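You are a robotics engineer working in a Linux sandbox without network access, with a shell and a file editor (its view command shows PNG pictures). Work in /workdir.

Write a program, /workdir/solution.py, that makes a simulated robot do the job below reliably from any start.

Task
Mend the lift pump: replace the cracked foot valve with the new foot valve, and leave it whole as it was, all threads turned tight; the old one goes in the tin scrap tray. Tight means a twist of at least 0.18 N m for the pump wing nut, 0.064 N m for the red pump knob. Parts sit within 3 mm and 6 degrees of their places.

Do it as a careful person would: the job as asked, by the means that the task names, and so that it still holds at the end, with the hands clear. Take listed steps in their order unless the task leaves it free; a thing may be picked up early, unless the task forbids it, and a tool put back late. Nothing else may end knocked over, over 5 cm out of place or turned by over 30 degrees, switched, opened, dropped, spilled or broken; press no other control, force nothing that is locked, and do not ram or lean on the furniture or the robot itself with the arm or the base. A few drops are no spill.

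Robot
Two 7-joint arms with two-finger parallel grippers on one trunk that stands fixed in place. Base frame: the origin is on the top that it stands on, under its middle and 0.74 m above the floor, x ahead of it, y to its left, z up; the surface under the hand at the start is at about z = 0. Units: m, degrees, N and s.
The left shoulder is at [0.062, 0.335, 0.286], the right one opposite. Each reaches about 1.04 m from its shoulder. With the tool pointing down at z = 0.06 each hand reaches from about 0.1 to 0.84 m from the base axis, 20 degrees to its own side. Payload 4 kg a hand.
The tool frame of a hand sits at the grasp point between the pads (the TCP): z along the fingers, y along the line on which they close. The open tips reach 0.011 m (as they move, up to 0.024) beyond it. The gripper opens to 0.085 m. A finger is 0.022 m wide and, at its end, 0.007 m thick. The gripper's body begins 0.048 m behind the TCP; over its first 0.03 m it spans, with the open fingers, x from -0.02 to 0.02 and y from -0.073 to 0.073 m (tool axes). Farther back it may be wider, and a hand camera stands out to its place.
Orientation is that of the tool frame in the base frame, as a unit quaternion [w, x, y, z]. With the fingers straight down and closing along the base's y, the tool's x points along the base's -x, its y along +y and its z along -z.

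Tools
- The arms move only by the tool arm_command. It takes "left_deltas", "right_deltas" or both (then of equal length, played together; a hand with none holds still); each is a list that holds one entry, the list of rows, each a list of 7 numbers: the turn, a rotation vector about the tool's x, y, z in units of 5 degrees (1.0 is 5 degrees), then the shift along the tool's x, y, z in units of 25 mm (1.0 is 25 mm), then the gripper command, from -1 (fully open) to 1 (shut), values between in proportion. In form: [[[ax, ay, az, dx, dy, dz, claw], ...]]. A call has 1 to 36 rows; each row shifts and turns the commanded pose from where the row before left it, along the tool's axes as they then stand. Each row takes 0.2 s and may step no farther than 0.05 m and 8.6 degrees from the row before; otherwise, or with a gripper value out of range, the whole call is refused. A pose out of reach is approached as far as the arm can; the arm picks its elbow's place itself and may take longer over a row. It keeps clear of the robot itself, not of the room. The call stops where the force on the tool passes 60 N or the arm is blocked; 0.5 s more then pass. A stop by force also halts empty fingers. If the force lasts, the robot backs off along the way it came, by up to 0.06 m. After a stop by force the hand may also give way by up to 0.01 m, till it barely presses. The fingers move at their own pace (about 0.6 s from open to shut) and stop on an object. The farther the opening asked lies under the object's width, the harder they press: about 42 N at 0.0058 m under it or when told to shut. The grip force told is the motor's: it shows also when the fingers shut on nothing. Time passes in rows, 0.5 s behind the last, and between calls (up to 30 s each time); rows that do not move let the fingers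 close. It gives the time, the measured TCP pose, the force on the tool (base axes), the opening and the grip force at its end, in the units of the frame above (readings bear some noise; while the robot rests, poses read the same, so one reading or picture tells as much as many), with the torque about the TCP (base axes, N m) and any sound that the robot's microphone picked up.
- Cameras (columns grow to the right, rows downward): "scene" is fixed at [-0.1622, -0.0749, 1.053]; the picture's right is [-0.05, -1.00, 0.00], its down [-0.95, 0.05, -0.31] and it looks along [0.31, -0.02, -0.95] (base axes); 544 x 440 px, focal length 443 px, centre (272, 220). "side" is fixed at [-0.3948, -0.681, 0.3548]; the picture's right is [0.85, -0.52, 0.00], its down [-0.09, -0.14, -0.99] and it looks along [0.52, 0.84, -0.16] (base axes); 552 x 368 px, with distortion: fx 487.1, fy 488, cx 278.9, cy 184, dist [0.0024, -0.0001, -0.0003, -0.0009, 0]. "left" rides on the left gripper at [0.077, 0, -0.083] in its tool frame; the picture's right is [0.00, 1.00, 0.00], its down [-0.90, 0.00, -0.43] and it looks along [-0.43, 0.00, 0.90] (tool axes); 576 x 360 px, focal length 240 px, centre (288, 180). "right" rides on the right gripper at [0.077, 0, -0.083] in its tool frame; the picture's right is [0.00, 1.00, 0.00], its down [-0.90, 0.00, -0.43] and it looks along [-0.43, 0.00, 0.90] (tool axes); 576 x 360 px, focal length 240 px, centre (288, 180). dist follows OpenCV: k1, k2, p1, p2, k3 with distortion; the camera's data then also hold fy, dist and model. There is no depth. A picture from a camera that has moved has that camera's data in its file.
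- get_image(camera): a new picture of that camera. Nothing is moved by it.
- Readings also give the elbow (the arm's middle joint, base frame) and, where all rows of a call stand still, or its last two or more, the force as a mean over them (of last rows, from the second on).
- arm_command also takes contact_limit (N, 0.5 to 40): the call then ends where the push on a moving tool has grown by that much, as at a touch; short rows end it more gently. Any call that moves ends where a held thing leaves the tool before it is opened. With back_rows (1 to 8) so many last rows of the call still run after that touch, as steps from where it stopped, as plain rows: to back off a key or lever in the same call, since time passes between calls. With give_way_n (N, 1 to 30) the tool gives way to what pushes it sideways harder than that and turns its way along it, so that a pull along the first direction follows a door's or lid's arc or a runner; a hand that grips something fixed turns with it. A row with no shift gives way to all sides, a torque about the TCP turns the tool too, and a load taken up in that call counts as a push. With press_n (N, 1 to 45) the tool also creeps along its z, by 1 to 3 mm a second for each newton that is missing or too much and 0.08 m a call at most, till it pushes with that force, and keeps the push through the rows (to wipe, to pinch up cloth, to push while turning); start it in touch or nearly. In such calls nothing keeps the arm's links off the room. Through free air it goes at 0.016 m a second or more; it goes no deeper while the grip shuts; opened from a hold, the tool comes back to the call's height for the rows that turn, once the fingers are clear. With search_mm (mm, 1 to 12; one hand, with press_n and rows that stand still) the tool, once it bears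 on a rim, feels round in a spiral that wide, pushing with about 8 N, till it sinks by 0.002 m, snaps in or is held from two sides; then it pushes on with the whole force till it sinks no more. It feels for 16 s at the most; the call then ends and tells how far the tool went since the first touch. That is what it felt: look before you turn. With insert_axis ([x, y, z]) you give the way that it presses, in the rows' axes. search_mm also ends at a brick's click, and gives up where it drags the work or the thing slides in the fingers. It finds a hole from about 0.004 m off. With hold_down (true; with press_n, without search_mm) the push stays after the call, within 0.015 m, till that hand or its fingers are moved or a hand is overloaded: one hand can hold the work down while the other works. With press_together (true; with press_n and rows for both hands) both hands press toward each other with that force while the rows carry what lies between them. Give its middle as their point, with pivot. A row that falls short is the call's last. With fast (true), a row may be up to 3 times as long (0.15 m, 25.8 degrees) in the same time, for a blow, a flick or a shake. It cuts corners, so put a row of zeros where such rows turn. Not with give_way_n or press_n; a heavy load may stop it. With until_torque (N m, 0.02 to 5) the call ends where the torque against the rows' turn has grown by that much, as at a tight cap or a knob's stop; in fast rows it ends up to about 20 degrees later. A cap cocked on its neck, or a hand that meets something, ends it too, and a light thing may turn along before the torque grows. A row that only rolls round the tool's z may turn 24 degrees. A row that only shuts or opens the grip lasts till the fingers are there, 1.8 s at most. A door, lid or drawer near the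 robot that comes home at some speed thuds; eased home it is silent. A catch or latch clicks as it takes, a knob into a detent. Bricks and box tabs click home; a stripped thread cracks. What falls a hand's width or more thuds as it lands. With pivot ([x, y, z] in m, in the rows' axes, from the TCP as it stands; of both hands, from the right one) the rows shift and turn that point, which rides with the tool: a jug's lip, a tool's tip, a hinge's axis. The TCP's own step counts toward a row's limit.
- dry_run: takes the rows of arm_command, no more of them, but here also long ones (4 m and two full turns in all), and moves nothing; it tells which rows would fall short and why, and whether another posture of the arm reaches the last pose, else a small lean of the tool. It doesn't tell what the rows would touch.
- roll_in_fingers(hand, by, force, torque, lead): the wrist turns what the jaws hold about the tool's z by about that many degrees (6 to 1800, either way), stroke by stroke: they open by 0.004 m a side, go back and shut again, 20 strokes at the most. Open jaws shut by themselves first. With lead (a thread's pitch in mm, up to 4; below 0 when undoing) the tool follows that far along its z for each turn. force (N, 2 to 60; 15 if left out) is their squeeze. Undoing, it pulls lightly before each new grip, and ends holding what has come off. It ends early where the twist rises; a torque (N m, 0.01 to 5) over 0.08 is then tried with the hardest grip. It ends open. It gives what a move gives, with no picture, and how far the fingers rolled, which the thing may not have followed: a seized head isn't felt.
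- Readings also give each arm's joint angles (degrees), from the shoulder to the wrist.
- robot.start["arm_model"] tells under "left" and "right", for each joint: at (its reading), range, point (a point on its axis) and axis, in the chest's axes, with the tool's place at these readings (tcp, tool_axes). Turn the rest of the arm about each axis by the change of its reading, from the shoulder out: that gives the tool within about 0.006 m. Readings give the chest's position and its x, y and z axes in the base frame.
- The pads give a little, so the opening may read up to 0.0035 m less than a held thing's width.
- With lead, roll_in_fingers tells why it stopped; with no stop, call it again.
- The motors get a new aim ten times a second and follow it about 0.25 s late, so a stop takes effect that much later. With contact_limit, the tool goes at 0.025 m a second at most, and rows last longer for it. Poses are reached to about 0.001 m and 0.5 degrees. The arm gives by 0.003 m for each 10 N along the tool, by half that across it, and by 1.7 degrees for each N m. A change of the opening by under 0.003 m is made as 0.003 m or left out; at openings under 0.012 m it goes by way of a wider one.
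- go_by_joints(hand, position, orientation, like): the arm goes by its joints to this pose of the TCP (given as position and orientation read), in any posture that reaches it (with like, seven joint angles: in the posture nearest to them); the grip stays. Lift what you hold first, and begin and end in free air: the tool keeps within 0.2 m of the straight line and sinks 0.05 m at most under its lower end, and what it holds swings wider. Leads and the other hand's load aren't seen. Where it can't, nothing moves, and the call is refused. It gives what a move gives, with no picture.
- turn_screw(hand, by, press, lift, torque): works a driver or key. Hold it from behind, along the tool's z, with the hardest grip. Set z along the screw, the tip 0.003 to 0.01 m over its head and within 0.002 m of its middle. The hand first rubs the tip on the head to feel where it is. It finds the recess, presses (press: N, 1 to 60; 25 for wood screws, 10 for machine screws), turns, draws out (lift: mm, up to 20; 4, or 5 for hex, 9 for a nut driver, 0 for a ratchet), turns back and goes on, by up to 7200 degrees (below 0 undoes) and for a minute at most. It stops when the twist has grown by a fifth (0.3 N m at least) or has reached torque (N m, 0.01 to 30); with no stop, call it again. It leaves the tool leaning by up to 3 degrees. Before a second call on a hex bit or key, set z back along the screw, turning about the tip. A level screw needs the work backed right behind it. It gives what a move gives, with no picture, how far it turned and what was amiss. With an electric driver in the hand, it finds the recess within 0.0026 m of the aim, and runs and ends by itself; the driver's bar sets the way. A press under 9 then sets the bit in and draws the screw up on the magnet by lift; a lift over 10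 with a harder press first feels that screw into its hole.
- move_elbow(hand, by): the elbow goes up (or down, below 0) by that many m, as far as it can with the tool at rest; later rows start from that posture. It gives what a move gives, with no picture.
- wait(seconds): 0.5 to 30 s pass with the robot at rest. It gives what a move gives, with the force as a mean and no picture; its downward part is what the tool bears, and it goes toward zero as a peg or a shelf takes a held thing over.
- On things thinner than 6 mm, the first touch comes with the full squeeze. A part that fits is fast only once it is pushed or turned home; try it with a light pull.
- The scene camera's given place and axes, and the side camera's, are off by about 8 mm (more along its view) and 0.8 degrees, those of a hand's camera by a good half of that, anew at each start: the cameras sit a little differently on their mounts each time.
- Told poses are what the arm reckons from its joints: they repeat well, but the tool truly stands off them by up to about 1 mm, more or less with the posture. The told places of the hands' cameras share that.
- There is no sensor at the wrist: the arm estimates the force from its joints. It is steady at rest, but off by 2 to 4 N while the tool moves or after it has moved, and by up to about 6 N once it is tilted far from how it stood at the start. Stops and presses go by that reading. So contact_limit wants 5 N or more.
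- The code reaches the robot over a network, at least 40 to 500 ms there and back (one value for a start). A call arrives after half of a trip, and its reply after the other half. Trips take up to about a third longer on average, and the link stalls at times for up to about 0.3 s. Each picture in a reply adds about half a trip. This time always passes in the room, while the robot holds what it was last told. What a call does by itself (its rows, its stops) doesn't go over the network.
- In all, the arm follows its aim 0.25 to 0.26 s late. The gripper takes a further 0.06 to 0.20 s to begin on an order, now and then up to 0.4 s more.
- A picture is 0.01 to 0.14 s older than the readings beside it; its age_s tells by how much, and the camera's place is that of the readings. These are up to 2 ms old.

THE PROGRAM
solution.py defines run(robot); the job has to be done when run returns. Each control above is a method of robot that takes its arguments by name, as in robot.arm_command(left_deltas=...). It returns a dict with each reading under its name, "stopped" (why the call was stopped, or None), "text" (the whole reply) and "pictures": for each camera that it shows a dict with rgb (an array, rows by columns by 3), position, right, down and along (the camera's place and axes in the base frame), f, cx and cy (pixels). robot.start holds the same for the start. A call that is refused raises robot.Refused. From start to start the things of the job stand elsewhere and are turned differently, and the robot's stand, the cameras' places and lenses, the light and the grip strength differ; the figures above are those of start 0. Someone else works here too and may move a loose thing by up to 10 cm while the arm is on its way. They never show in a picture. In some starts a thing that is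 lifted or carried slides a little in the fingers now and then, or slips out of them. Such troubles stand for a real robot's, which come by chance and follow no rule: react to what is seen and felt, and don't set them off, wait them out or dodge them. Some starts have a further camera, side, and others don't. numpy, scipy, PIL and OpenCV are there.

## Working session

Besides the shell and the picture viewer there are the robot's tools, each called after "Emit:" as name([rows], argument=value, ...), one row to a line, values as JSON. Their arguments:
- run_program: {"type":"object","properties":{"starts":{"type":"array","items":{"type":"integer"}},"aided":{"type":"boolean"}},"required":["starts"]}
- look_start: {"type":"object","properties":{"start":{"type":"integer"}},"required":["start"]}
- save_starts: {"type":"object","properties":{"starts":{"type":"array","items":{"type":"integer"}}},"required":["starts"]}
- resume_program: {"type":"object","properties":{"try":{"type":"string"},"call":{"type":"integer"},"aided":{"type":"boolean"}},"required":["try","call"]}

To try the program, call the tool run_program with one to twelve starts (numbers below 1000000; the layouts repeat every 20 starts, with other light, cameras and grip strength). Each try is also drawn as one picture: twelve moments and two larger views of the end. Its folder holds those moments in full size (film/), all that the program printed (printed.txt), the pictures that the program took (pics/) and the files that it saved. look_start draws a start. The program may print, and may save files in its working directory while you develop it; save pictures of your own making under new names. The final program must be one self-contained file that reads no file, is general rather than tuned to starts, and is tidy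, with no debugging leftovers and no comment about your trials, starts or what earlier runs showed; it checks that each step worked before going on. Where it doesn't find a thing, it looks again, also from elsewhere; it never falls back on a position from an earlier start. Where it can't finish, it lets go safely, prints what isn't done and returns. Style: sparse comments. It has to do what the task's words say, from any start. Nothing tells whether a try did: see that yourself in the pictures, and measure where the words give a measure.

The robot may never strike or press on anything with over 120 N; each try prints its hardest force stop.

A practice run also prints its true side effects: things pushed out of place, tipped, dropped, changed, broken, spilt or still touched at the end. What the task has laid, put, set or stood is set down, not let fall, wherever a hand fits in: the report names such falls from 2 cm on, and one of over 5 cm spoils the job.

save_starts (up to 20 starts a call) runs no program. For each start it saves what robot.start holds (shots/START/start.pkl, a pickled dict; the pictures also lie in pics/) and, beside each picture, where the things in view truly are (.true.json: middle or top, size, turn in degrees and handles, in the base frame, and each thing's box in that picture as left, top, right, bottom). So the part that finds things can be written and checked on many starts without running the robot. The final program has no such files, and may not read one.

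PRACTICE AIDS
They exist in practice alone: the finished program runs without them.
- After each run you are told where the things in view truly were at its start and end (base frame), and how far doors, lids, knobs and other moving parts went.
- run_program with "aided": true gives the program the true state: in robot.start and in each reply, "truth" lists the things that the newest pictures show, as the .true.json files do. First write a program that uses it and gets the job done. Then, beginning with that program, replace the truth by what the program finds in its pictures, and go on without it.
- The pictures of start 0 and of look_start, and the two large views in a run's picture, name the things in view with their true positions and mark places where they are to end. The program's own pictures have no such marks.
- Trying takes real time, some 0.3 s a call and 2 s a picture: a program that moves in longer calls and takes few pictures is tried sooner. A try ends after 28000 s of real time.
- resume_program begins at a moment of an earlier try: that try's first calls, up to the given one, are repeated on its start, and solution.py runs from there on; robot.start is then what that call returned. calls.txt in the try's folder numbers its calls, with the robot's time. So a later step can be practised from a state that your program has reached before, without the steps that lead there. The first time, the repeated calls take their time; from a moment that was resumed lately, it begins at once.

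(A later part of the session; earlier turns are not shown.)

```bash
cd /workdir; cat src/e_job.py
```

```text
SURE, LIKELY, TRAY_SCORE = 0.5, 0.28, 0.17
LOOKOUT = 0.32
PUSH = 26  # N on a wing, 11 to 19 mm from the stud: at least 0.28 N m


class Handler:
    """Finds, picks up, carries and sets down the loose parts."""

    def __init__(self, robot, stand, things):
        self.robot, self.stand, self.room = robot, stand, Room(stand, things)
        self.arms = [Arm(robot, 'right'), Arm(robot, 'left')]
        self.eyes, self.worker, self.active = Eyes(robot, self.room, self.arms), None, None

    def travel(self, arm, p, R, width=None):
        width = arm.width if width is None else width
        why = arm.follow(self.room.route(arm, p, R, width), rehearse=True)
        if why == SHORT:
            high = 0.36 + (arm.load.tips if arm.load else 0)
            arm.go(arm.within_reach(at(arm.aim, high), arm.aim_R))
            arm.swing(arm.within_reach(at(p, high), R), R)
            why = arm.follow(self.room.route(arm, p, R, width), rehearse=True)
        if why:
            raise Retry('the way was blocked: ' + why)
        arm.settle()

    def withdraw(self, arm):
        if not arm.folded:
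            self.travel(arm, *arm.ready)

    def use(self, arm):
        """Clears the table of the other arm, and has this one's camera calibrated."""
        other = self.arms[arm is self.arms[0]]
        if not other.folded:
            self.withdraw(other)
            other.fold()
        if arm.folded:
            arm.unfold()
        self.active = arm
        if self.stand.seen and not arm.calibrated:
            self.eyes.fit(self.stand, self.circle(arm, self.stand), LEVEL / 5, calibrate=True)
            arm.calibrated = True
        return arm

    def view_from(self, arm, p, roll):
        """A view from this place, or from as far above it as is safe."""
        R = upright(bearing(p - arm.shoulder) + 180 + roll)
        p = arm.within_reach(p, R)
        self.travel(arm, p + UP * self.room.blocks().rise(p, R, [OPEN]), R, OPEN)
        return self.eyes.look(arm)

    @staticmethod
    def rolls(arm, roll):
        return (roll, 0, -roll) if arm.sign * arm.joints[6] > 0 else (-roll, 0, roll)

    def circle(self, arm, pump):
        """Three views of the pump from different sides, places and heights."""
        top = max([(pump.points[:, 2]).max()] + [points[:, 2].max() for thing in self.room.known() for points in thing.bulk() if apart(thing.p, pump.p) < 0.1])
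        return [self.view_from(arm, at(pump.p + pump.R[:, 0] * along, top + above), roll)
                for along, above, roll in zip((0.05, 0, -0.05), (0.09, 0.05, 0.09), self.rolls(arm, 100))]

    def nearest_arm(self, p):
        return min(self.arms, key=lambda arm: max(abs(apart(p, arm.shoulder) - 0.46), 0.17) + 0.01 * (arm is not self.active))

    def lookouts(self, near):
        """Views to search in: from above that place, from the scene camera, and from places all round."""
        centre = self.stand.p if self.stand.seen else np.array([0.3, 0, 0])
        ring = sorted([centre + 0.25 * heading(a) for a in range(0, 360, 60)], key=lambda p: apart(p, near))
        for place in [near] + [p for p in ring if p[0] > 0.05 and self.room.holds(p, 0.1)]:
            arm = self.use(self.nearest_arm(place))
            for roll in self.rolls(arm, 120) if place is near else (90, -90):
                yield self.view_from(arm, at(place, LOOKOUT), roll)
            if place is near:
                self.withdraw(arm)
                yield self.eyes.look()

    def hunt(self, part):
        """Looks for a part that is not where it was, and makes out how it stands or lies."""
        part.seen, decoys = False, []
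        for view in self.lookouts(part.p):
            score, guess = self.eyes.search(part, [view], lambda spot: all(apart(spot, p) > 0.025 for p in decoys))
            score, guess = max((score, guess), self.eyes.best([part.at_home(self.stand)], [view]), key=lambda found: found[0])
            if score > LIKELY:
                if self.study(part, guess):
                    return
                decoys.append(guess.p + guess.R @ centre_of(guess.shapes[0][0]))
        raise Failed('the %s is nowhere to be seen' % part.name)

    def study(self, part, guess):
        middle, size = guess.p + guess.R @ centre_of(guess.points), np.linalg.norm(np.ptp(guess.points, axis=0))
        arm = self.use(self.nearest_arm(middle))
        views = [self.view_from(arm, middle + UP * (0.07 + 0.6 * size), roll) for roll in self.rolls(arm, 110)]
        near = [self.eyes.search(part, views[k:] + views[:k], lambda spot: apart(spot, middle) < 0.04 + size / 2 + middle[2])[1] for k in (0, 1)]
        score, found = self.eyes.best([self.eyes.fit(g, views) for g in (guess, *near) if g], views)
        askew_score, askew = self.eyes.best([self.eyes.fit(found, views, FREE)], views)
        if askew_score > score + (0.06 if found.stands else 0):
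            score, found = askew_score, askew
        if score > SURE:
            part.pose, part.shapes, part.seen = found.pose, found.shapes, True
        return part.seen

    def examine(self, arm, part):
        """Checks from close above that the part is about where it is thought to be, and corrects its pose."""
        views = [self.eyes.look(arm)]
        guesses = [part.posed(part.p, spun(yaw) @ part.R) for yaw in ((0, 30, 60, 90, -30, -60) if isinstance(part, Nut) and part.stands else (0,))]
        moves = LEVEL * (1, 1, 1, 1, 1, not (isinstance(part, Valve) and part.stands))
        score, found = self.eyes.best([self.eyes.fit(guess, views, moves) for guess in guesses[:1]], views)
        if score < 0.7 and len(guesses) > 1:
            score, found = self.eyes.best([self.eyes.fit(guess, views, moves) for guess in guesses], views)
        part.seen = score > SURE
        if part.seen:
            part.pose = found.pose
        return part.seen

    def best(self, arms, poses, width, without=()):
        """The most comfortable of these tool poses, with the arm for it."""
        blocks, ranked = self.room.blocks(without), []
        for arm in arms:
            for p, R, cost in poses:
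                if arm.reaches(p, R) and arm.reaches(p + UP * 0.05, R):
                    free, roll = blocks.clearance(p, R, width), arm.roll(p, R)
                    if free > 0.002:
                        cost += (tilt(R @ DOWN) / 4 + 100 * max(0.035 - free, 0) + max(abs(roll) - 90, 0) / 20
                                 + abs(roll - arm.joints[6]) / 300 + 1.2 * (arm is not self.worker))
                        ranked.append((cost, len(ranked), arm, p, R))
        if not ranked:
            raise Failed('no hand gets there')
        return min(ranked)[2:]

    def take(self, part, arms=None):
        """Finds the part, grips it and lifts it clear; returns the arm that holds it."""
        for _ in range(5):
            if not part.seen:
                self.hunt(part)
            around = [thing for thing in self.room.things if thing is part or apart(thing.p, part.p) < 0.01 and isinstance(thing, Part)]
            arm, p, R = self.best(arms or self.arms, part.grasps(), part.opening, around)
            self.travel(self.use(arm), p + UP * part.hover, R, part.opening)
            before, before_R = part.pose
            if self.examine(arm, part):
                spin = part.R @ before_R.T
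                if apart(part.p, before) < 0.006 and np.linalg.norm(turn_of(spin)) < 8:
                    self.grip(arm, part, part.p + spin @ (p - before), spin @ R)
                    self.lift(arm)
                    return arm
        raise Retry('the %s is never where it seemed' % part.name)

    def grip(self, arm, part, p, R):
        arm.go(p + UP * part.hover, R, part.opening)
        touched = arm.go(p, contact_limit=8) and arm.p[2] > p[2] + 0.003
        if not touched:
            arm.go(width=0)
        if touched or (abs(arm.gap - part.width) > 0.004 if part.stands else arm.gap < 0.008):
            part.seen = False
            raise Retry('the fingers missed the ' + part.name)
        part.held, arm.load = (R.T @ (part.p - at(p, arm.p[2])), R.T @ part.R), part

    def lift(self, arm):
        if isinstance(arm.load, Plunger) and arm.load.stands:
            arm.load.slide(Plunger.HANGING)
        why = arm.go(arm.aim + UP * max(self.room.blocks().rise(arm.aim, arm.aim_R, [arm.gap], arm.load), 0.025), step=0.02)
        if why:
            raise Retry('the %s did not come up: %s' % (arm.load.name, why))
        arm.settle()

    def check_grip(self, arm):
        """Corrects how the part sits in the fingers. Its depth along the line of sight can't be told, and is kept."""
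        part, view = arm.load, self.eyes.look(arm)
        pads = arm.p + arm.R[:, 2] * (TIP - 0.007)
        across = np.cross(arm.R[:, 1], pads - view.frame()[0])
        moves = np.array([[*across * 0.002 / np.linalg.norm(across), 0, 0, 0], [0, 0, 0, *arm.R[:, 1] * part.play[0]], [0, 0, 0, *part.R[:, 2] * part.play[1]]])
        score, found = self.eyes.best([self.eyes.fit(part, [view], moves, pads)], [view])
        if score > SURE:
            part.pose, part.held = found.pose, (arm.R.T @ (found.p - arm.p), arm.R.T @ found.R)
        return view

    def carry(self, arm, poses, above, without=()):
        """Carries the held part to above the handiest of these poses (each with a cost), and returns that pose."""
        part = arm.load
        _, p, R = self.best([arm], [(*part.tool_for(p, R), cost) for p, R, cost in poses], part.opening, without)
        self.travel(arm, p + UP * above, R)
        return part.pose_in(p, R)

    def lower(self, arm, p, R, start, limit=6):
        """Brings the held part down to this pose until it touches; returns how far it stays above it."""
        tool, tool_R = arm.load.tool_for(p, R)
        arm.go(tool + UP * start, tool_R, step=0.02)
        arm.go(tool - UP * 0.005, contact_limit=limit)
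        return arm.p[2] - tool[2]

    def release(self, arm, floor):
        """Lets go of a part that bears on that height, and rises clear of it."""
        part, arm.load = arm.load, None
        part.pose, part.held = (at(part.p, floor), spun(part.yaw)), None
        arm.go(width=max(part.opening, min(arm.gap + 0.018, OPEN)))
        arm.go(arm.aim + UP * part.hover)
        arm.settle()

    def resting(self, part, spot, R):
        return spot - UP * (part.points @ R[2]).min(), R

    def park(self, arm):
        """Stands the held part on a free piece of the table."""
        part = arm.load
        lean = np.clip(part.lean_needed(arm.R), -35, STEEPEST)
        if lean > 35:
            return self.stand_up(arm, lean)
        spot = self.room.free_spot(part, [arm, self.worker])
        p, R = self.carry(arm, [(*self.resting(part, spot, upright(yaw, lean) @ part.held[1]), 0) for yaw in range(0, 360, 15)], 0.03)
        self.check_grip(arm)
        self.lower(arm, p, R, 0.016)
        self.release(arm, 0)
        self.examine(arm, part)

    def stand_up(self, arm, lean):
        """Sets down a part that was gripped lying, with the hand turned out almost level."""
        part = arm.load
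        spot, tool_R = self.room.far_spot(arm, lean)
        p, R = self.resting(part, spot, tool_R @ part.held[1])
        tool, tool_R = part.tool_for(p, R)
        start = at(tool - WRIST * tool_R[:, 2], 0.3 + part.waist / 2), upright(yaw_lean(tool_R @ DOWN)[0])
        self.travel(arm, *start)
        arm.swing(tool + UP * 0.18, tool_R)
        try:
            if isinstance(part, Plunger):
                part.slide(Plunger.HANGING)
            arm.go(tool + UP * 0.04)
            self.check_grip(arm)
            self.lower(arm, p, R, 0.025)
            self.release(arm, 0)
        finally:
            arm.go(tool + UP * 0.18, tool_R)
            arm.swing(*start)

    def fetch(self, part):
        """Has the working arm hold the part straight, by way of the table if it can't at once."""
        for _ in range(4):
            arm = self.take(part)
            if arm is self.worker and part.stands and tilt(arm.aim_R @ DOWN) < 5.5:
                return arm
            self.park(arm)
        raise Failed('the %s cannot be gripped straight' % part.name)

    def recover(self):
        """After a mishap: sets down what is held, or lets go, and lets things come to rest."""
        arm = self.active
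        if arm and arm.load:
            self.lift(arm)
            self.park(arm)
        elif arm:
            arm.go(width=min(arm.gap + 0.012, OPEN))
            arm.go(arm.aim + UP * self.room.blocks().rise(arm.aim, arm.aim_R, [arm.gap]))
            arm.note(self.robot.wait(seconds=1.5))


class Job(Handler):
    def __init__(self, robot):
        self.tray, self.leaflet, self.plunger, self.barrel = Tray(), Leaflet(), Plunger(), Barrel()
        self.nuts = [Nut('first wing nut', STUD), Nut('second wing nut', -STUD)]
        self.old, self.new = Valve('cracked valve', BLACK), Valve('new valve', BRASS)
        super().__init__(robot, Stand(), [self.tray, self.leaflet, self.plunger, self.barrel, *self.nuts, self.old, self.new])

    def home(self, part):
        return part.at_home(self.stand).p

    def first_sight(self, views, search, least):
        for view in views:
            score, found = search(view)
            if score > least:
                return found
        return None

    def survey(self):
        for arm in self.arms:
            self.withdraw(arm)
        self.stand.pose, self.stand.seen = (np.zeros(3), np.eye(3)), False
        fitted = [self.plunger, self.barrel, *self.nuts]
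        pump = Thing('pump', [shape for part in fitted for shape in part.at_home(self.stand).placed()] + self.stand.shapes)
        scene = self.eyes.look()
        rough = (self.first_sight([scene], lambda view: self.eyes.search(pump, [view]), SURE)
                 or self.first_sight(self.lookouts(np.array([0.3, 0, 0])), lambda view: self.eyes.search(pump, [view]), SURE))
        if not rough:
            raise Failed('the pump is nowhere to be seen')
        self.worker = min(self.arms, key=lambda arm: abs(apart(rough.p, arm.shoulder) - 0.45) - 0.03 * arm.sign)
        views = self.circle(self.use(self.worker), rough)
        pump = self.eyes.fit(rough, views, 3 * LEVEL, calibrate=True)
        pump = self.eyes.best([pump, pump.posed(pump.p, pump.R @ spun(180))], views)[1]
        score, pump = self.eyes.best([self.eyes.fit(pump, views, calibrate=True, stages=(120, 260))], views)
        if score < 0.65:
            raise Retry('the pump is not clearly seen')
        self.eyes.fit(pump, [scene], 0 * LEVEL, calibrate=True)
        self.stand.pose, self.stand.seen, self.worker.calibrated = pump.pose, True, True
        for part in (*fitted, self.old):
            home = part.at_home(self.stand)
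            part.pose, part.shapes, part.seen = home.pose, home.shapes, True
        for nut in self.nuts:
            nut.R = self.eyes.best([nut.posed(nut.p, nut.R @ spun(yaw)) for yaw in range(-90, 90, 10)], views)[1].R
        for thing in (self.leaflet, self.new):
            standing = thing.posed(*thing.pose)
            standing.rests = [(0, 0)]
            found = self.first_sight([scene, *views], lambda view: self.eyes.search(standing, [view]), LIKELY)
            thing.pose, thing.seen = (found or self.stand).pose, bool(found)
        if not self.new.seen:
            self.hunt(self.new)
        self.find_tray([scene, *views])

    def find_tray(self, views=()):
        near, self.tray.seen = self.tray.p if self.tray.seen else self.stand.p, False
        for source in (views, self.lookouts(near)):
            pose = self.first_sight(source, lambda view: self.eyes.tray(view, self.stand.p, 0.45), TRAY_SCORE)
            if pose:
                self.tray.pose, self.tray.seen = pose, True
                return
        raise Failed('the scrap tray is nowhere to be seen')

    def facing(self, nut):
        """The handier of the two tool headings along the line of the studs."""
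        return min((self.stand.yaw, self.stand.yaw + 180), key=lambda yaw: abs(self.worker.roll(self.home(nut), upright(yaw))))

    def finger(self, nut, sense):
        """Sets the shut fingertips down between the wings. Returns their stop for each further turn of the nut."""
        arm, stud, wings, undone = self.worker, self.home(nut), nut.yaw, nut.undone
        R = turn(12 * heading(bearing(stud - self.stand.p) + 90)) @ upright(self.facing(nut))

        def stop(by):
            tips = stud + 0.0235 * heading(wings + 143 * sense + by) + UP * (0.009 + PITCH * np.clip(undone + by, 0, THREAD) / 360)
            return tips - TIP * R[:, 2], R, 0.0

        p = stop(-53 * sense)[0]
        if apart(arm.aim, p) > 0.04:
            self.travel(arm, at(p, 0.245), R, 0.0)
        arm.follow([(at(p, 0.21), R, 0.0), (p + UP * 0.016, R, 0.0)])
        if arm.go(p, contact_limit=8) and arm.p[2] > p[2] + 0.003:
            arm.go(at(p, 0.21))
            self.examine(arm, nut)
            raise Retry('the fingers landed on a wing')
        return stop

    def turned_by(self, nut, by):
        nut.undone = np.clip(nut.undone + by, 0, THREAD)
        nut.pose = self.home(nut) + UP * PITCH * nut.undone / 360, spun(nut.yaw + by)

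    def pull(self, arm):
        """Whether the held nut comes up under a light pull."""
        z = arm.p[2]
        arm.go(at(arm.aim, z + 0.004))
        if arm.p[2] > z + 0.002:
            return True
        arm.go(at(arm.aim, z))
        return False

    def unscrew(self, nut):
        """Spins the nut almost off with the fingertips; the last part turn is made with its hub in the grip."""
        arm, yaw = self.use(self.worker), self.facing(nut)
        for _ in range(14):
            by = max(THREAD - 20 - nut.undone, 200)
            by -= (nut.yaw + by - yaw + 45) % 180
            stop = self.finger(nut, 1)
            why = arm.follow([stop(a) for a in np.linspace(-53, by, int(by / 22) + 4)[1:]])
            arm.go(arm.aim + UP * 0.025)
            self.turned_by(nut, by * arm.rows_done / (int(by / 22) + 3) if why else by)
            p = nut.p + UP * (nut.tips + TIP)
            arm.go(p + UP * 0.03, upright(yaw - 45), nut.opening)
            arm.settle()
            if not self.examine(arm, nut):
                nut.undone = None
                raise Retry('the %s is not on its stud' % nut.name)
            wings = wrap(nut.yaw - yaw, 180)
            if -62 < wings < 0:
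                nut.p = at((nut.p + self.home(nut)) / 2, nut.p[2])
                self.grip(arm, nut, nut.p + UP * (nut.tips + TIP), upright(yaw + wings))
                arm.go(R=upright(yaw + 42))
                if self.pull(arm):
                    nut.undone = None
                    self.lift(arm)
                    return arm
                self.release(arm, nut.p[2])
        raise Failed('the %s does not come off' % nut.name)

    def take_off(self, part):
        self.park(self.unscrew(part) if getattr(part, 'undone', None) is not None else self.take(part))

    def scrap(self):
        old, tray = self.old, self.tray
        tools = [upright(yaw, lean) for yaw in range(0, 360, 15) for lean in (0, 10, -10, 20, -20)]
        if not tray.seen:
            self.find_tray()
        carrier = self.best(self.arms, [(at(tray.p, 0.012) - TIP * R[:, 2], R, 0) for R in tools], old.opening, [tray])[0]
        old.grips = range(45, 360, 90) if old.seen and apart(old.p, self.stand.p) < 0.01 else Valve.grips
        arm = self.take(old, [carrier] if old.seen and carrier.reaches(old.p, upright(bearing(old.p - carrier.shoulder) + 180)) else None)
        if arm is not carrier:
            self.worker, worker = carrier, self.worker
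            try:
                self.park(arm)
            finally:
                self.worker = worker
            raise Retry('the cracked valve is handed over')
        for _ in range(3):
            p, R = self.carry(arm, [(*self.resting(old, at(tray.p, TRAY_FLOOR), R @ old.held[1]), 0) for R in tools], 0.1, [tray])
            score, pose = self.eyes.tray(self.check_grip(arm), tray.p, 0.13)
            if score < TRAY_SCORE:
                break
            tray.pose = pose
            if apart(tray.p, p) < 0.02:
                if self.lower(arm, at(tray.p, p[2]), R, 0.04) > 0.009:
                    break
                self.release(arm, TRAY_FLOOR)
                if not self.examine(arm, old):
                    self.hunt(old)
                if np.abs((old.p - tray.p) @ tray.R)[:2].max() < 0.04:
                    return
                break
        tray.seen = False
        raise Retry('the cracked valve is not in the tray')

    def insert(self, arm, p, R, start, slack=0.0015):
        """Lowers the held part into its place, and feels for that if it catches on a rim."""
        if self.lower(arm, p, R, start) < slack:
            return True
        felt = arm.follow([(arm.aim, arm.aim_R, arm.width)] * 2, press_n=8, search_mm=4) or ''
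        return 'it sank' in felt or arm.load.p[2] < p[2] + slack

    def seat(self, part):
        """Puts the new valve or the barrel on the pump's plate."""
        arm, home = self.fetch(part), self.home(part)
        if part is self.new:
            turns, above = [upright(self.stand.yaw + yaw, 0) @ spun(0) for yaw in range(45, 360, 90)], 0.014
            turns = [spun(yaw_lean(R @ DOWN)[0] - yaw_lean(arm.R @ DOWN)[0] + part.yaw) for R in turns]
        else:
            turns, above = [self.stand.R], 0.032
        p, R = self.carry(arm, [(home, R, 0) for R in turns], above + 0.012, [self.new])
        self.check_grip(arm)
        if not self.insert(arm, p, R, above) or part.p[2] > SEAT_Z + 0.007:
            raise Retry('the %s does not go home' % part.name)
        self.release(arm, SEAT_Z)
        if not self.examine(arm, part) or apart(part.p, home) > 0.003 or (part is self.barrel and abs(wrap(part.yaw - self.stand.yaw)) > 3.5):
            raise Retry('the %s is not in its place' % part.name)

    def cover_is_down(self, arm):
        p, views = at(self.stand.p, self.plunger.p[2]), [self.eyes.look(arm)]
        states = [self.plunger.posed(p, self.stand.R).slide(COVER_Z + high - p[2], slant) for high, slant in ((0, 0), (0.018, 0), (0.009, 9), (0.009, -9))]
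        score, found = self.eyes.best(states, views)
        return score > SURE and found is states[0]

    def close(self):
        """Leads the piston into the barrel and the cover over the studs."""
        plunger, home = self.plunger, self.home(self.plunger)
        arm = self.fetch(plunger)
        _, R = self.carry(arm, [(home, self.stand.R, 0), (home, self.stand.R @ spun(180), 2)], 0.088, [self.barrel, self.new])
        self.check_grip(arm)
        for nudge in (0, 0, 1.2, -1.2, 2.4, -2.4):
            if not self.insert(arm, at(home, 0.085), R @ spun(nudge), max(plunger.p[2] - 0.095, 0.03), 0.003) or plunger.p[2] > 0.115:
                break
            if plunger.p[2] > 0.088:
                self.lower(arm, at(home, 0.085), R @ spun(nudge), plunger.p[2] - 0.085, 10)
            if self.cover_is_down(arm):
                if self.lower(arm, home, plunger.R, 0.014, 10) > 0.008:
                    break
                plunger.slide(Plunger.FITTED)
                self.release(arm, PISTON_Z)
                if self.examine(arm, plunger) and apart(plunger.p, home) < 0.003 and abs(wrap(plunger.yaw - self.stand.yaw, 180)) < 3:
                    return
                break
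            arm.go(arm.aim + UP * (0.116 - plunger.p[2]), step=0.02)
            self.check_grip(arm)
        raise Retry('the cover does not go home')

    def start_thread(self, nut):
        arm, yaw, p = self.fetch(nut), self.facing(nut), self.home(nut) + UP * PITCH * THREAD / 360
        self.carry(arm, [(p, spun(yaw + 20 - yaw_lean(arm.R @ DOWN)[0] + nut.yaw), 0)], 0.024)
        R = spun(nut.yaw)
        for _ in range(2):
            self.check_grip(arm)
            if self.insert(arm, p, R, 0.01, 0.001):
                tool, tool_R = nut.tool_for(nut.p - UP * 0.0005, spun(-70) @ nut.R)
                arm.go(arm.aim + tool - arm.p, tool_R)
                if not self.pull(arm):
                    nut.undone = THREAD - 70
                    self.release(arm, p[2])
                    self.examine(arm, nut)
                    return
            arm.go(arm.aim + UP * 0.02)
            arm.go(R=nut.tool_for(p, R)[1])
        raise Retry('the %s does not take the thread' % nut.name)

    def fasten(self, nut):
        """Spins the nut down with the fingertips, then pushes on its wing until that bears hard."""
        if nut.undone is None:
            self.start_thread(nut)
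        arm, seat = self.use(self.worker), -nut.undone
        stop = self.finger(nut, -1)
        run = np.arange(53, seat + 100, -22.5)
        if len(run) > 1:
            arm.follow([stop(a) for a in run[1:]], contact_limit=14)
        by, push = run[arm.rows_done] if len(run) > 1 else 53, 0
        while push < PUSH and by > seat - 400:
            by -= 20 if push < 6 else 10 if push < 17 else 5
            arm.follow([stop(by)] * 2)
            push = arm.force @ heading(nut.yaw - 53 + by)
        arm.follow([stop(by + 25), stop(by + 45), (stop(by + 45)[0] + UP * 0.04, arm.aim_R, 0.0)])
        arm.settle()
        self.turned_by(nut, by)
        if push < PUSH or by > seat + 200:
            self.examine(arm, nut)
            self.take_off(nut)
            raise Retry('the %s did not come tight on the cover' % nut.name)

    def attempt(self, step, *args):
        for tried in range(8):
            try:
                if tried:
                    self.recover()
                return step(*args)
            except (Retry, self.robot.Refused) as why:
                print('Trying again:', why)
        raise Failed('it went wrong too often')

    def give_up(self):
        for step, *args in [(self.recover,)] * 2 + [(self.withdraw, arm) for arm in self.arms]:
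            try:
                step(*args)
            except (Failed, self.robot.Refused) as why:
                print('While letting go:', why)

    def run(self):
        steps = [('find the pump, the new valve and the tray', self.survey),
                 *[('take off the ' + part.name, self.take_off, part) for part in (*self.nuts, self.plunger, self.barrel)],
                 ('put the cracked valve in the tray', self.scrap),
                 *[('put in the ' + part.name, self.seat, part) for part in (self.new, self.barrel)],
                 ('put on the plunger and cover', self.close),
                 *[('tighten the ' + nut.name, self.fasten, nut) for nut in self.nuts],
                 ('take the hand away', lambda: self.withdraw(self.active))]
        for k, (_, *step) in enumerate(steps):
            try:
                self.attempt(*step)
            except Failed as why:
                print('Stopped, as %s. Not done: %s.' % (why, '; '.join(name for name, *_ in steps[k:])))
                return self.give_up()
        print('The pump is mended.')


def run(robot):
    Job(robot).run()
```

```bash
cd /workdir; cat mock.py
```

```text
import sys, json, pickle, numpy as np, io, contextlib, time, traceback, types, cv2
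from scipy.spatial.transform import Rotation as Rot
S=types.ModuleType('S'); exec(compile(''.join(open('src/%s.py'%n).read() for n in('a_base','b_parts','c_eyes','d_room','e_job')),'v/sol.py','exec'),S.__dict__)
open('v/sol.py','w').write(''.join(open('src/%s.py'%n).read() for n in('a_base','b_parts','c_eyes','d_room','e_job')))
def layout(s):
    T={}
    for cam in ('scene','side','left','right'):
        for o in json.load(open('shots/%d/pics/000_%s.true.json'%(s,cam)))['things']:
            T.setdefault(o['name'],o); o.setdefault('centre',o.get('top'))
    return T
COL=[(50,105,70),(125,45,40),(170,125,45),(22,22,22),(130,123,108),(70,68,64),(215,210,190)]
class Refused(Exception): pass
class Mock:
    Refused=Refused
    def __init__(s,n,trouble=''):
        s.start=pickle.load(open('shots/%d/start.pkl'%(n%20),'rb')); L=layout(n%20); s.t=0; s.notes=[]; s.pics=s.calls=0; s.rng=np.random.default_rng(n); s.trouble=trouble; s.ev=[]
        s.A={k:dict(p=np.array(s.start[k+'_position']),R=S.DOWN.copy(),w=.085,gap=.085,hold=None,F=np.zeros(3)) for k in('left','right')}
        s.stand,s.tray,s.leaf=S.Stand(),S.Tray(),S.Leaflet()
        for t,nm in((s.stand,'pump cover'),(s.tray,'tin scrap tray'),(s.leaf,'leaflet')): t.pose=S.at(L[nm]['centre'],0),S.spun(L[nm]['yaw'])
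        s.O=[t.at_home(s.stand) for t in(S.Nut('n1',.056),S.Nut('n2',-.056),S.Plunger(),S.Barrel(),S.Valve('old',S.BLACK),S.Valve('new',S.BRASS))]
        s.O[5].p=S.at(L['new foot valve']['centre'],0); s.mount={k:s.rng.normal(0,1,6)*[.003,.003,.008,.3,.3,.3] for k in('scene','left','right')}
        s.grips=0; s.drop=s.rng.integers(1,13) if 'd' in trouble else 0; s.move=s.rng.integers(5,12) if 'm' in trouble else 0; s.fuse=None
        s.start.update(s.rep())
    def note(s,t):
        if not any(n.split(' t')[0]==t for n in s.notes): s.notes.append(t+' t%.0f'%s.t)
    def rep(s,why=None):
        r=dict(stopped=why,time_s=s.t,text=''); s.calls+=1
        for k,a in s.A.items():
            x,y,z,w=Rot.from_matrix(a['R']).as_quat(); sg=1 if k=='right' else -1
            j7=S.wrap(180+sg*(S.yaw_lean(a['R']@S.DOWN)[0]-S.bearing(a['p']-np.array([.062,-.335*sg,0]))))
            r.update({k+'_position':list(a['p']),k+'_orientation':[w,x,y,z],k+'_wrist_force':list(a['F']),k+'_finger_gap':a['gap'],k+'_joint angles':[0]*6+[j7],k+'_elbow':[0,0,1]})
        return r
    def reach(s,k):
        a=s.A[k]; d=np.linalg.norm(a['p']-.3095*a['R'][:,2]-np.array([.062,.335 if k=='left' else -.335,.286]))
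        if not .243<d<.73: s.note('reach %s'%k)
    def hit(s,k):
        a=s.A[k]; tip=a['p']+a['R'][:,2]*.024
        for t in [s.stand,s.tray,s.leaf,*s.O,None]:
            if t is not None and (t is a['hold'] or (isinstance(t,S.Part) and S.apart(t.p+t.R[:,2]*t.waist,tip)<.035) or (t is s.stand and S.apart(t.p,tip)<.1) or (t is s.O[2] and S.apart(t.p,tip)<.1)): continue
            B=S.Blocks(t.bulk() if t else S.BODY); lv,ab,_=B.gaps(a['p'],a['R'],[a['gap']],a['hold'])
            if np.maximum(lv,ab).min()<-.006: s.note('hit %s %s'%(k[0],t.name if t else 'body'))
    def go_by_joints(s,hand,position,orientation,like):
        w,x,y,z=orientation; a=s.A[hand]; a.update(p=np.array(position),R=Rot.from_quat([x,y,z,w]).as_matrix()); s.t+=3.5; s.reach(hand); s.hit(hand)
        if a['hold']: a['hold'].pose=a['hold'].pose_in(a['p'],a['R'])
        return s.rep()
    def wait(s,seconds): s.t+=seconds; return s.rep()
    def dry_run(s,**k): s.calls+=1; return {}
    def get_image(s,camera):
        s.pics+=1; pic=dict(s.start['pictures'][camera])
        if camera!='scene':
            a=s.A[camera]; al=np.array([-.43,0,.903]); pic.update(position=a['p']+a['R']@[.077,0,-.083],right=a['R'][:,1],down=a['R']@np.cross(al,[0,1,0]),along=a['R']@al)
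        v=S.View.__new__(S.View); v.focal=np.array([pic['f']]*2); v.middle=np.array([pic['cx'],pic['cy']]); v.mount=s.mount[camera]
        v.told=np.array(pic['position'],float),np.array([pic[k] for k in('right','down','along')],float).T
        h,w=pic['rgb'].shape[:2]; im=np.empty((h*2,w*2,3),np.uint8); im[:]=(175,165,140); tb=s.tray.bulk(); eye,ax=v.frame()
        sh=[(s.leaf.p+s.leaf.patch(-210,210,-165,165)@s.leaf.R.T,6)]+s.leaf.placed()[:-1]+sorted([(tb[4],4)]+[(q,5) for q in tb[:4]]+[x for t in[s.stand,*s.O] for x in t.placed()],key=lambda x:x[0][:,2].max())
        if camera!='scene': sh+=[(a['p']+q@a['R'].T,3) for q in S.fingers(a['gap'])]
        for q,c in sh:
            if ((q-eye)@ax[:,2]).max()>.01: cv2.fillConvexPoly(im,cv2.convexHull(np.round(np.clip(v.project(q)*2-.5,-3e4,3e4)*8).astype(np.int32)),COL[c],cv2.LINE_8,3)
        pic['rgb']=s.last=cv2.resize(im,(w,h),interpolation=cv2.INTER_AREA); return dict(pictures={camera:pic})
    def floor(s,o):
        if o.name[0]=='n' and o.name!='new':
            for x in(.056,-.056):
                d=S.apart(o.p,s.stand.p+x*s.stand.R[:,0])
                if d<.008 and o.p[2]>.14: return .148 if d<.0012 else .15
        if S.apart(o.p,s.stand.p)<.008: return (.052 if o.name=='plunger' else .03) if S.apart(o.p,s.stand.p)<.002 else (.12 if o.name=='plunger' else .034)
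        q=np.abs((o.p-s.stand.p)@s.stand.R); 
        if q[0]<.1 and q[1]<.06: return .03 if q[0]<.07 and q[1]<.035 else .018
        return .004 if S.apart(o.p,s.tray.p)<.04 else 0
    def rest(s,o,R=None):
        if R is None: R=S.spun(o.yaw) if S.tilt(o.R)<40 else S.spun(S.bearing(o.R[:,2])+90)@S.turn([{'n1':117,'n2':117,'old':112,'new':112}.get(o.name,90),0,0])@S.spun(60 if o.name=='barrel' else 0)
        o.R=R; o.p=S.at(o.p,s.floor(o)-(o.points@R[2]).min()); o.held=None
    def free(s,o,r):
        for _ in range(200):
            p=o.p+r*S.heading(s.rng.uniform(0,360))*s.rng.uniform(.5,1); r*=1.01
            if S.Blocks(S.BODY+[q for t in[s.stand,s.tray,s.leaf,*s.O] if t is not o for q in t.bulk()]).beside(p[None]).min()>(.13 if o.name in('plunger','barrel') else .06 if o is s.tray else .03) and p[0]>.03: return p
        return o.p
    def arm_command(s,left_deltas=None,right_deltas=None,**o):
        k='left' if left_deltas else 'right'; rows=(left_deltas or right_deltas)[0]; a=s.A[k]; s.t+=.7
        assert 1<=len(rows)<=36
        if 'search_mm' in o:
            h=a['hold']; tg=min([s.stand.p+x*s.stand.R[:,0] for x in(0,.056,-.056)],key=lambda p:S.apart(p,h.p)); s.t+=5; s.ev.append('search')
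            if S.apart(tg,h.p)>.0045: return s.rep()
            p=h.p; h.p=S.at(tg,p[2]); h.p[2]=max(s.floor(h),p[2]-.04); a['p']=a['p']+h.p-p; return s.rep('stopped in row 2: it sank and bears again')
        for i,r in enumerate(rows):
            rv=np.array(r[:3])*5; d=np.array(r[3:6])*.025
            assert np.linalg.norm(d)<=.05 and abs(r[6])<=1 and np.linalg.norm(rv)<=8.6,r
            s.t+=max(.2,np.linalg.norm(d)/.025 if 'contact_limit' in o else 0); R0=a['R']; t0=a['p']+R0[:,2]*.024
            a['p']=a.pop('cmd',a['p'])+a['R']@d; a['R']=a['R']@S.turn(rv); a['w']=(1-r[6])*.085/2; s.reach(k); s.hit(k); tip=a['p']+a['R'][:,2]*.024; a['F']=np.zeros(3)
            if a['hold'] and a['w']>a['gap']:
                h=a['hold']; a['hold']=None; z=h.p[2]+(h.points@h.R[2]).min()
                if getattr(h,'undone',None) is None: s.rest(h)
                h.held=None
                if z-h.p[2]>.006: s.note('fell %s'%h.name)
                if h.name=='plunger' and h.p[2]>.04: h.slide(.09)
                s.fuse=None
            if not a['hold']:
                for h in s.O:
                    wd=h.width if h.stands else .038 if h.name in('n1','n2') else h.width
                    if a['w']<wd<a['gap'] and (np.linalg.norm(h.p+S.UP*h.tips-tip)<.008 if h.stands else min(np.linalg.norm(h.p+h.R[:,2]*z-tip) for z in(h.waist,h.points[:,2].max()-h.waist))<.008+h.width/4):
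                        if getattr(h,'undone',None) is None: h.p=h.p+a['R'][:,1]*((tip-h.p-h.R[:,2]*(h.tips if h.stands else h.waist))@a['R'][:,1])
                        h.held=a['R'].T@(h.p-a['p']),a['R'].T@h.R; a['hold']=h; a['gap']=wd; s.t+=.5; s.grips+=1; s.fuse=s.rng.integers(4,14) if s.grips==s.drop else None; break
                else: a['gap']=a['w']
                if s.move==s.grips and not a['hold'] and a['p'][2]>.12:
                    c=[h for h in(s.tray,*s.O) if h.p[2]<.002 and not(h is s.tray and s.O[4].p[2]<.01)]; h=c[s.rng.integers(len(c))]; h.p=S.at(s.free(h,.1),0); h.R=S.spun(s.rng.uniform(-30,30))@h.R; s.move=-1; s.ev.append('moved '+h.name)
                for h in s.O[:2]:
                    if h.undone is not None and a['w']<.002 and .018<S.apart(tip,h.p)<.029 and tip[2]<h.p[2]+.02:
                        da=S.wrap(S.bearing(tip-h.p)-S.bearing(t0-h.p)); gap=(np.sign(da)*(h.yaw-S.bearing(tip-h.p))+40)%180-40
                        if gap<33 and abs(da)>.5: h.R=S.spun(np.sign(da)*(33-gap))@h.R; h.undone+=np.sign(da)*(33-gap); h.p=S.at(h.p,.142+max(h.undone,0)/360e3)
                        if gap<34 and h.undone<12: a['F']=S.heading(S.bearing(tip-h.p)+90)*(12-h.undone)*.7
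            h=a['hold']
            if h:
                p,R=h.pose_in(a['p'],a['R']); why=None
                if h.name=='plunger' and S.tilt(R)<30: h.slide(max(.049,.142-p[2]) if S.apart(p,s.stand.p)<.01 else .049)
                if h.name in('n1','n2'):
                    da=S.wrap(S.yaw_lean(R)[0]-h.yaw)
                    if h.undone is not None:
                        h.undone+=da
                        if h.undone>2160: h.undone=None
                        else: a['cmd']=a['p']; a['p']=a['p']+S.UP*(h.p[2]-p[2]); p[2]=h.p[2]
                    elif da<-1 and .14<p[2]<.1487: h.undone=2160+da
                h.pose=p,R; low=p[2]+(h.points@R[2]).min(); f=s.floor(h)
                if low<f-1e-4 and 'contact_limit' in o:
                    a['p']=a['p']+S.UP*(f-low); h.p=p+S.UP*(f-low); return s.rep("stopped in row %d: on the row's line"%(i+1))
                if low<f-.004: s.note('rammed %s'%h.name)
                if low>f+.015 and getattr(h,'undone',None) is None:
                    if 's' in s.trouble and s.rng.random()<.02:
                        T=S.turn([0,s.rng.normal(0,3),0]); c=np.array([0,0,.017]); h.held=c+T@(h.held[0]-c)+[s.rng.normal(0,.002),0,s.rng.uniform(0,.003)],T@h.held[1]; s.ev.append('slid')
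                    if s.fuse is not None:
                        s.fuse-=1
                        if s.fuse<0:
                            s.fuse=None; a['hold']=None; a['gap']=0; h.p=s.free(h,.06); w=h.ways(); w=w[s.rng.integers(len(w))]; h.shapes=w.shapes; s.rest(h,S.spun(s.rng.uniform(0,360))@w.R); s.ev.append('drop %s %d'%(h.name,S.tilt(h.R)))
                            return s.rep('stopped in row %d: the held thing left the tool'%(i+1))
        return s.rep()
    def verdict(s):
        bad=[o.name for o in s.O[:4]+[s.O[5]] if np.linalg.norm(o.p-o.at_home(s.stand).p)>.003 and not(o.name in('n1','n2') and abs(S.apart(o.p,s.stand.p)-.056)<.003)]
        bad+=[o.name+' loose' for o in s.O[:2] if o.undone is None or o.undone>-8]+(['old'] if S.apart(s.O[4].p,s.tray.p)>.035 else [])
        return 'OK' if not bad else str(bad)
def one(a):
    n,tr,verbose=a; cv2.setNumThreads(1); m=Mock(n,tr); out=io.StringIO(); t=time.time()
    try:
        with contextlib.redirect_stdout(sys.stdout if verbose else out): S.run(m)
    except Exception as e: out.write(''.join(traceback.format_exc().splitlines(True)[-7:]))
    if verbose: cv2.imwrite('v/a.png',m.last[...,::-1])
    print(n,m.verdict(),'t%.0f'%m.t,'p%d c%d g%d'%(m.pics,m.calls,m.grips),'%.0fs'%(time.time()-t),m.notes[:4] or '',[e for e in m.ev if e not in('slid','search')] or '',out.getvalue().replace('The pump is mended.\n','').replace('Trying again: ','').replace('\n',' | ')[:520].split('Not done')[0],flush=True)
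if __name__=='__main__':
    from multiprocessing import Pool
    ns=list(eval(sys.argv[1])); tr=sys.argv[2] if len(sys.argv)>2 else ''
    with Pool(2) as P: P.map(one,[(n,tr,len(ns)==1) for n in ns],1)
```

```bash
cd /workdir; sed -i "s/if 'm' in trouble else 0; s.fuse/if 'm' in trouble else -1; s.fuse/" mock.py; export OMP_NUM_THREADS=1 OPENBLAS_NUM_THREADS=1; python3 mock.py "[0]"
```

```text
Trying again: the way was blocked: the arm falls short
Trying again: the second wing nut did not come up: the arm falls short
Trying again: the second wing nut did not come up: the arm falls short
Trying again: the second wing nut did not come up: the arm falls short
Trying again: the second wing nut did not come up: the arm falls short
Trying again: the second wing nut did not come up: the arm falls short
Trying again: the second wing nut did not come up: the arm falls short
Trying again: the second wing nut did not come up: the arm falls short
Stopped, as it went wrong too often. Not done: take off the second wing nut; take off the plunger; take off the barrel; put the cracked valve in the tray; put in the new valve; put in the barrel; put on the plunger and cover; tighten the first wing nut; tighten the second wing nut; take the hand away.
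While letting go: the second wing nut did not come up: the arm falls short
While letting go: the second wing nut did not come up: the arm falls short
0 ['n1', 'n2', 'new', 'n1 loose', 'n2 loose', 'old'] t147 p8 c71 g2 3s   
```

```bash
cd /workdir; sed -i "s/elif da<-1 and .14<p\[2\]<.1487: /elif da<-1 and .14<p[2]<.1487 and abs(S.apart(p,s.stand.p)-.056)<.002: /" mock.py; export OMP_NUM_THREADS=1 OPENBLAS_NUM_THREADS=1; python3 mock.py "range(20)"
```

```text
1 OK t389 p35 c194 g10 5s   
0 OK t380 p35 c194 g10 5s   
2 OK t388 p35 c194 g10 5s   
3 OK t432 p41 c220 g11 6s   
4 OK t391 p35 c194 g10 5s   
5 OK t440 p41 c220 g11 6s   
6 OK t438 p41 c220 g11 6s   
7 OK t380 p35 c194 g10 5s   
8 OK t445 p41 c220 g11 6s   
9 OK t439 p41 c220 g11 7s   
11 OK t435 p41 c220 g11 6s   
10 OK t411 p38 c208 g10 8s   
12 OK t439 p41 c220 g11 6s   
13 OK t437 p41 c220 g11 6s   
14 OK t437 p41 c220 g11 6s   
15 OK t404 p38 c206 g11 6s   
17 OK t393 p35 c194 g10 6s   
16 OK t443 p41 c220 g11 7s   
18 OK t385 p35 c194 g10 6s   
19 OK t388 p35 c194 g10 6s   
```

```bash
cd /workdir; export OMP_NUM_THREADS=1 OPENBLAS_NUM_THREADS=1; python3 mock.py "range(40)" d | cut -c1-330; cat old/src_aided/* | grep -n "truth" | head -20; ls old/src_aided old/src_v1; ls runs | tail -8
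```

```text
1 OK t389 p35 c194 g10 6s   
0 OK t492 p45 c251 g12 8s  ['drop n1 89'] the first wing nut slipped out | 
2 ['n1', 'n2', 'plunger', 'barrel', 'new', 'n1 loose', 'n2 loose', 'old'] t197 p21 c107 g5 5s  ['drop old 112'] the cracked valve slipped out | Stopped, as no hand gets there. 
3 ['n1', 'n2', 'plunger', 'barrel', 'n1 loose', 'n2 loose'] t330 p38 c183 g10 8s  ['drop barrel 89'] the barrel slipped out | Stopped, as no hand gets there. 
4 OK t489 p45 c243 g12 9s  ['drop plunger 89'] the plunger slipped out | 
5 OK t545 p55 c281 g14 10s  ['drop barrel 180'] the barrel slipped out | 
6 OK t463 p46 c239 g12 8s  ['drop new 0'] the new valve slipped out | 
7 OK t469 p45 c243 g12 7s  ['drop n1 117'] the first wing nut slipped out | 
8 ['n1', 'n2', 'plunger', 'barrel', 'new', 'n1 loose', 'n2 loose'] t401 p51 c247 g14 8s  ['drop new 112'] the new valve slipped out | the new valve is not in its place | the new valve is not in its place | the new valve is not in its place | the new valve is not in its place | the new valve is not in its place | the new valve is
9 OK t439 p41 c220 g11 6s   
11 OK t435 p41 c220 g11 5s   
10 OK t503 p47 c255 g12 8s  ['drop barrel 89'] the barrel slipped out | 
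12 ['n1', 'n2', 'plunger', 'new', 'n1 loose', 'n2 loose', 'old'] t166 p15 c83 g3 5s  ['drop plunger 89'] the plunger slipped out | Stopped, as no hand gets there. 
13 OK t547 p48 c271 g13 7s  ['drop barrel 89'] the barrel slipped out | 
14 OK t469 p46 c239 g12 6s  ['drop n2 0'] the second wing nut slipped out | 
15 OK t404 p38 c206 g11 5s   
16 OK t481 p45 c243 g12 7s  ['drop n1 89'] the first wing nut slipped out | 
17 OK t452 p42 c229 g12 6s  ['drop n1 89'] the first wing nut slipped out | 
18 OK t495 p49 c255 g13 7s  ['drop n2 117'] the second wing nut slipped out | 
19 OK t540 p56 c277 g14 11s ['hit l body t271'] ['drop plunger 89'] the plunger slipped out | 
20 OK t407 p40 c213 g11 6s  ['drop n2 0'] the second wing nut slipped out | 
21 ['n1', 'n2', 'plunger', 'barrel', 'new', 'n1 loose', 'n2 loose'] t223 p24 c119 g6 5s  ['drop new 112'] the new valve slipped out | Stopped, as no hand gets there. 
22 OK t500 p48 c255 g13 8s  ['drop plunger 89'] the plunger slipped out | 
23 OK t472 p45 c243 g12 7s  ['drop n1 117'] the first wing nut slipped out | 
25 OK t468 p46 c239 g12 7s  ['drop new 0'] the new valve slipped out | 
24 ['n1', 'n2', 'plunger', 'barrel', 'n1 loose', 'n2 loose'] t508 p67 c249 g8 10s  ['drop barrel 179'] the barrel slipped out | the barrel is never where it seemed | the barrel is never where it seemed | the barrel is never where it seemed | the barrel is never where it seemed | the barrel is never where it seemed | the barrel i
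27 OK t381 p35 c194 g10 5s   
26 ['n1', 'n2', 'plunger', 'barrel', 'n1 loose', 'n2 loose'] t383 p38 c199 g10 7s  ['drop barrel 89'] the barrel slipped out | Stopped, as no hand gets there. 
29 ['n1', 'n2', 'plunger', 'barrel', 'new', 'n1 loose', 'n2 loose'] t246 p27 c129 g6 5s  ['drop new 112'] the new valve slipped out | Stopped, as no hand gets there. 
28 OK t445 p41 c220 g11 6s   
31 ['new'] t485 p45 c244 g12 6s  ['drop new 180'] the new valve slipped out | 
30 OK t569 p52 c287 g13 10s ['fell plunger t207'] ['drop plunger 89'] the plunger slipped out | 
32 ['n1', 'n2', 'plunger', 'n1 loose', 'n2 loose'] t309 p36 c169 g9 7s  ['drop plunger 89'] the plunger slipped out | Stopped, as no hand gets there. 
33 OK t541 p52 c271 g13 9s  ['drop n2 117'] the second wing nut slipped out | 
34 OK t440 p41 c220 g11 6s   
35 OK t432 p43 c225 g12 7s  ['drop old 112'] the cracked valve slipped out | 
36 OK t503 p48 c255 g13 8s  ['drop new 112'] the new valve slipped out | 
37 ['n1', 'n2', 'plunger', 'barrel', 'n1 loose', 'n2 loose'] t353 p40 c187 g10 8s  ['drop barrel 89'] the barrel slipped out | Stopped, as no hand gets there. 
38 ['n2', 'n2 loose'] t349 p37 c188 g10 6s  ['drop n2 0'] the second wing nut slipped out | Stopped, as no hand gets there. 
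39 OK t414 p40 c213 g11 7s  ['drop old 0'] the cracked valve slipped out | 
337:        self.shots.append(dict(tag=tag, side=side, pic=pic, truth=r['truth'], t=arm and arm.reply['time_s'], p=arm and arm.p, R=arm and arm.R, gap=arm and arm.gap,
343:        c = [o for o in self.last['truth'] if name in o['name'] and ('centre' in o or 'top' in o)]
688:        print([(o['name'], o['centre'], o['yaw'], o['tilt']) for o in job.eyes.last['truth'] if 'centre' in o])
old/src_aided:
a_base.py
b_room.py
c_truth.py
d_job.py

old/src_v1:
a_base.py
b_parts.py
b_room.py
c_eyes.py
c_truth.py
d_job.py
021_start8
022_start0
022_start15
022_start7
022_start8
023_start0
024_start0
025_start0
```

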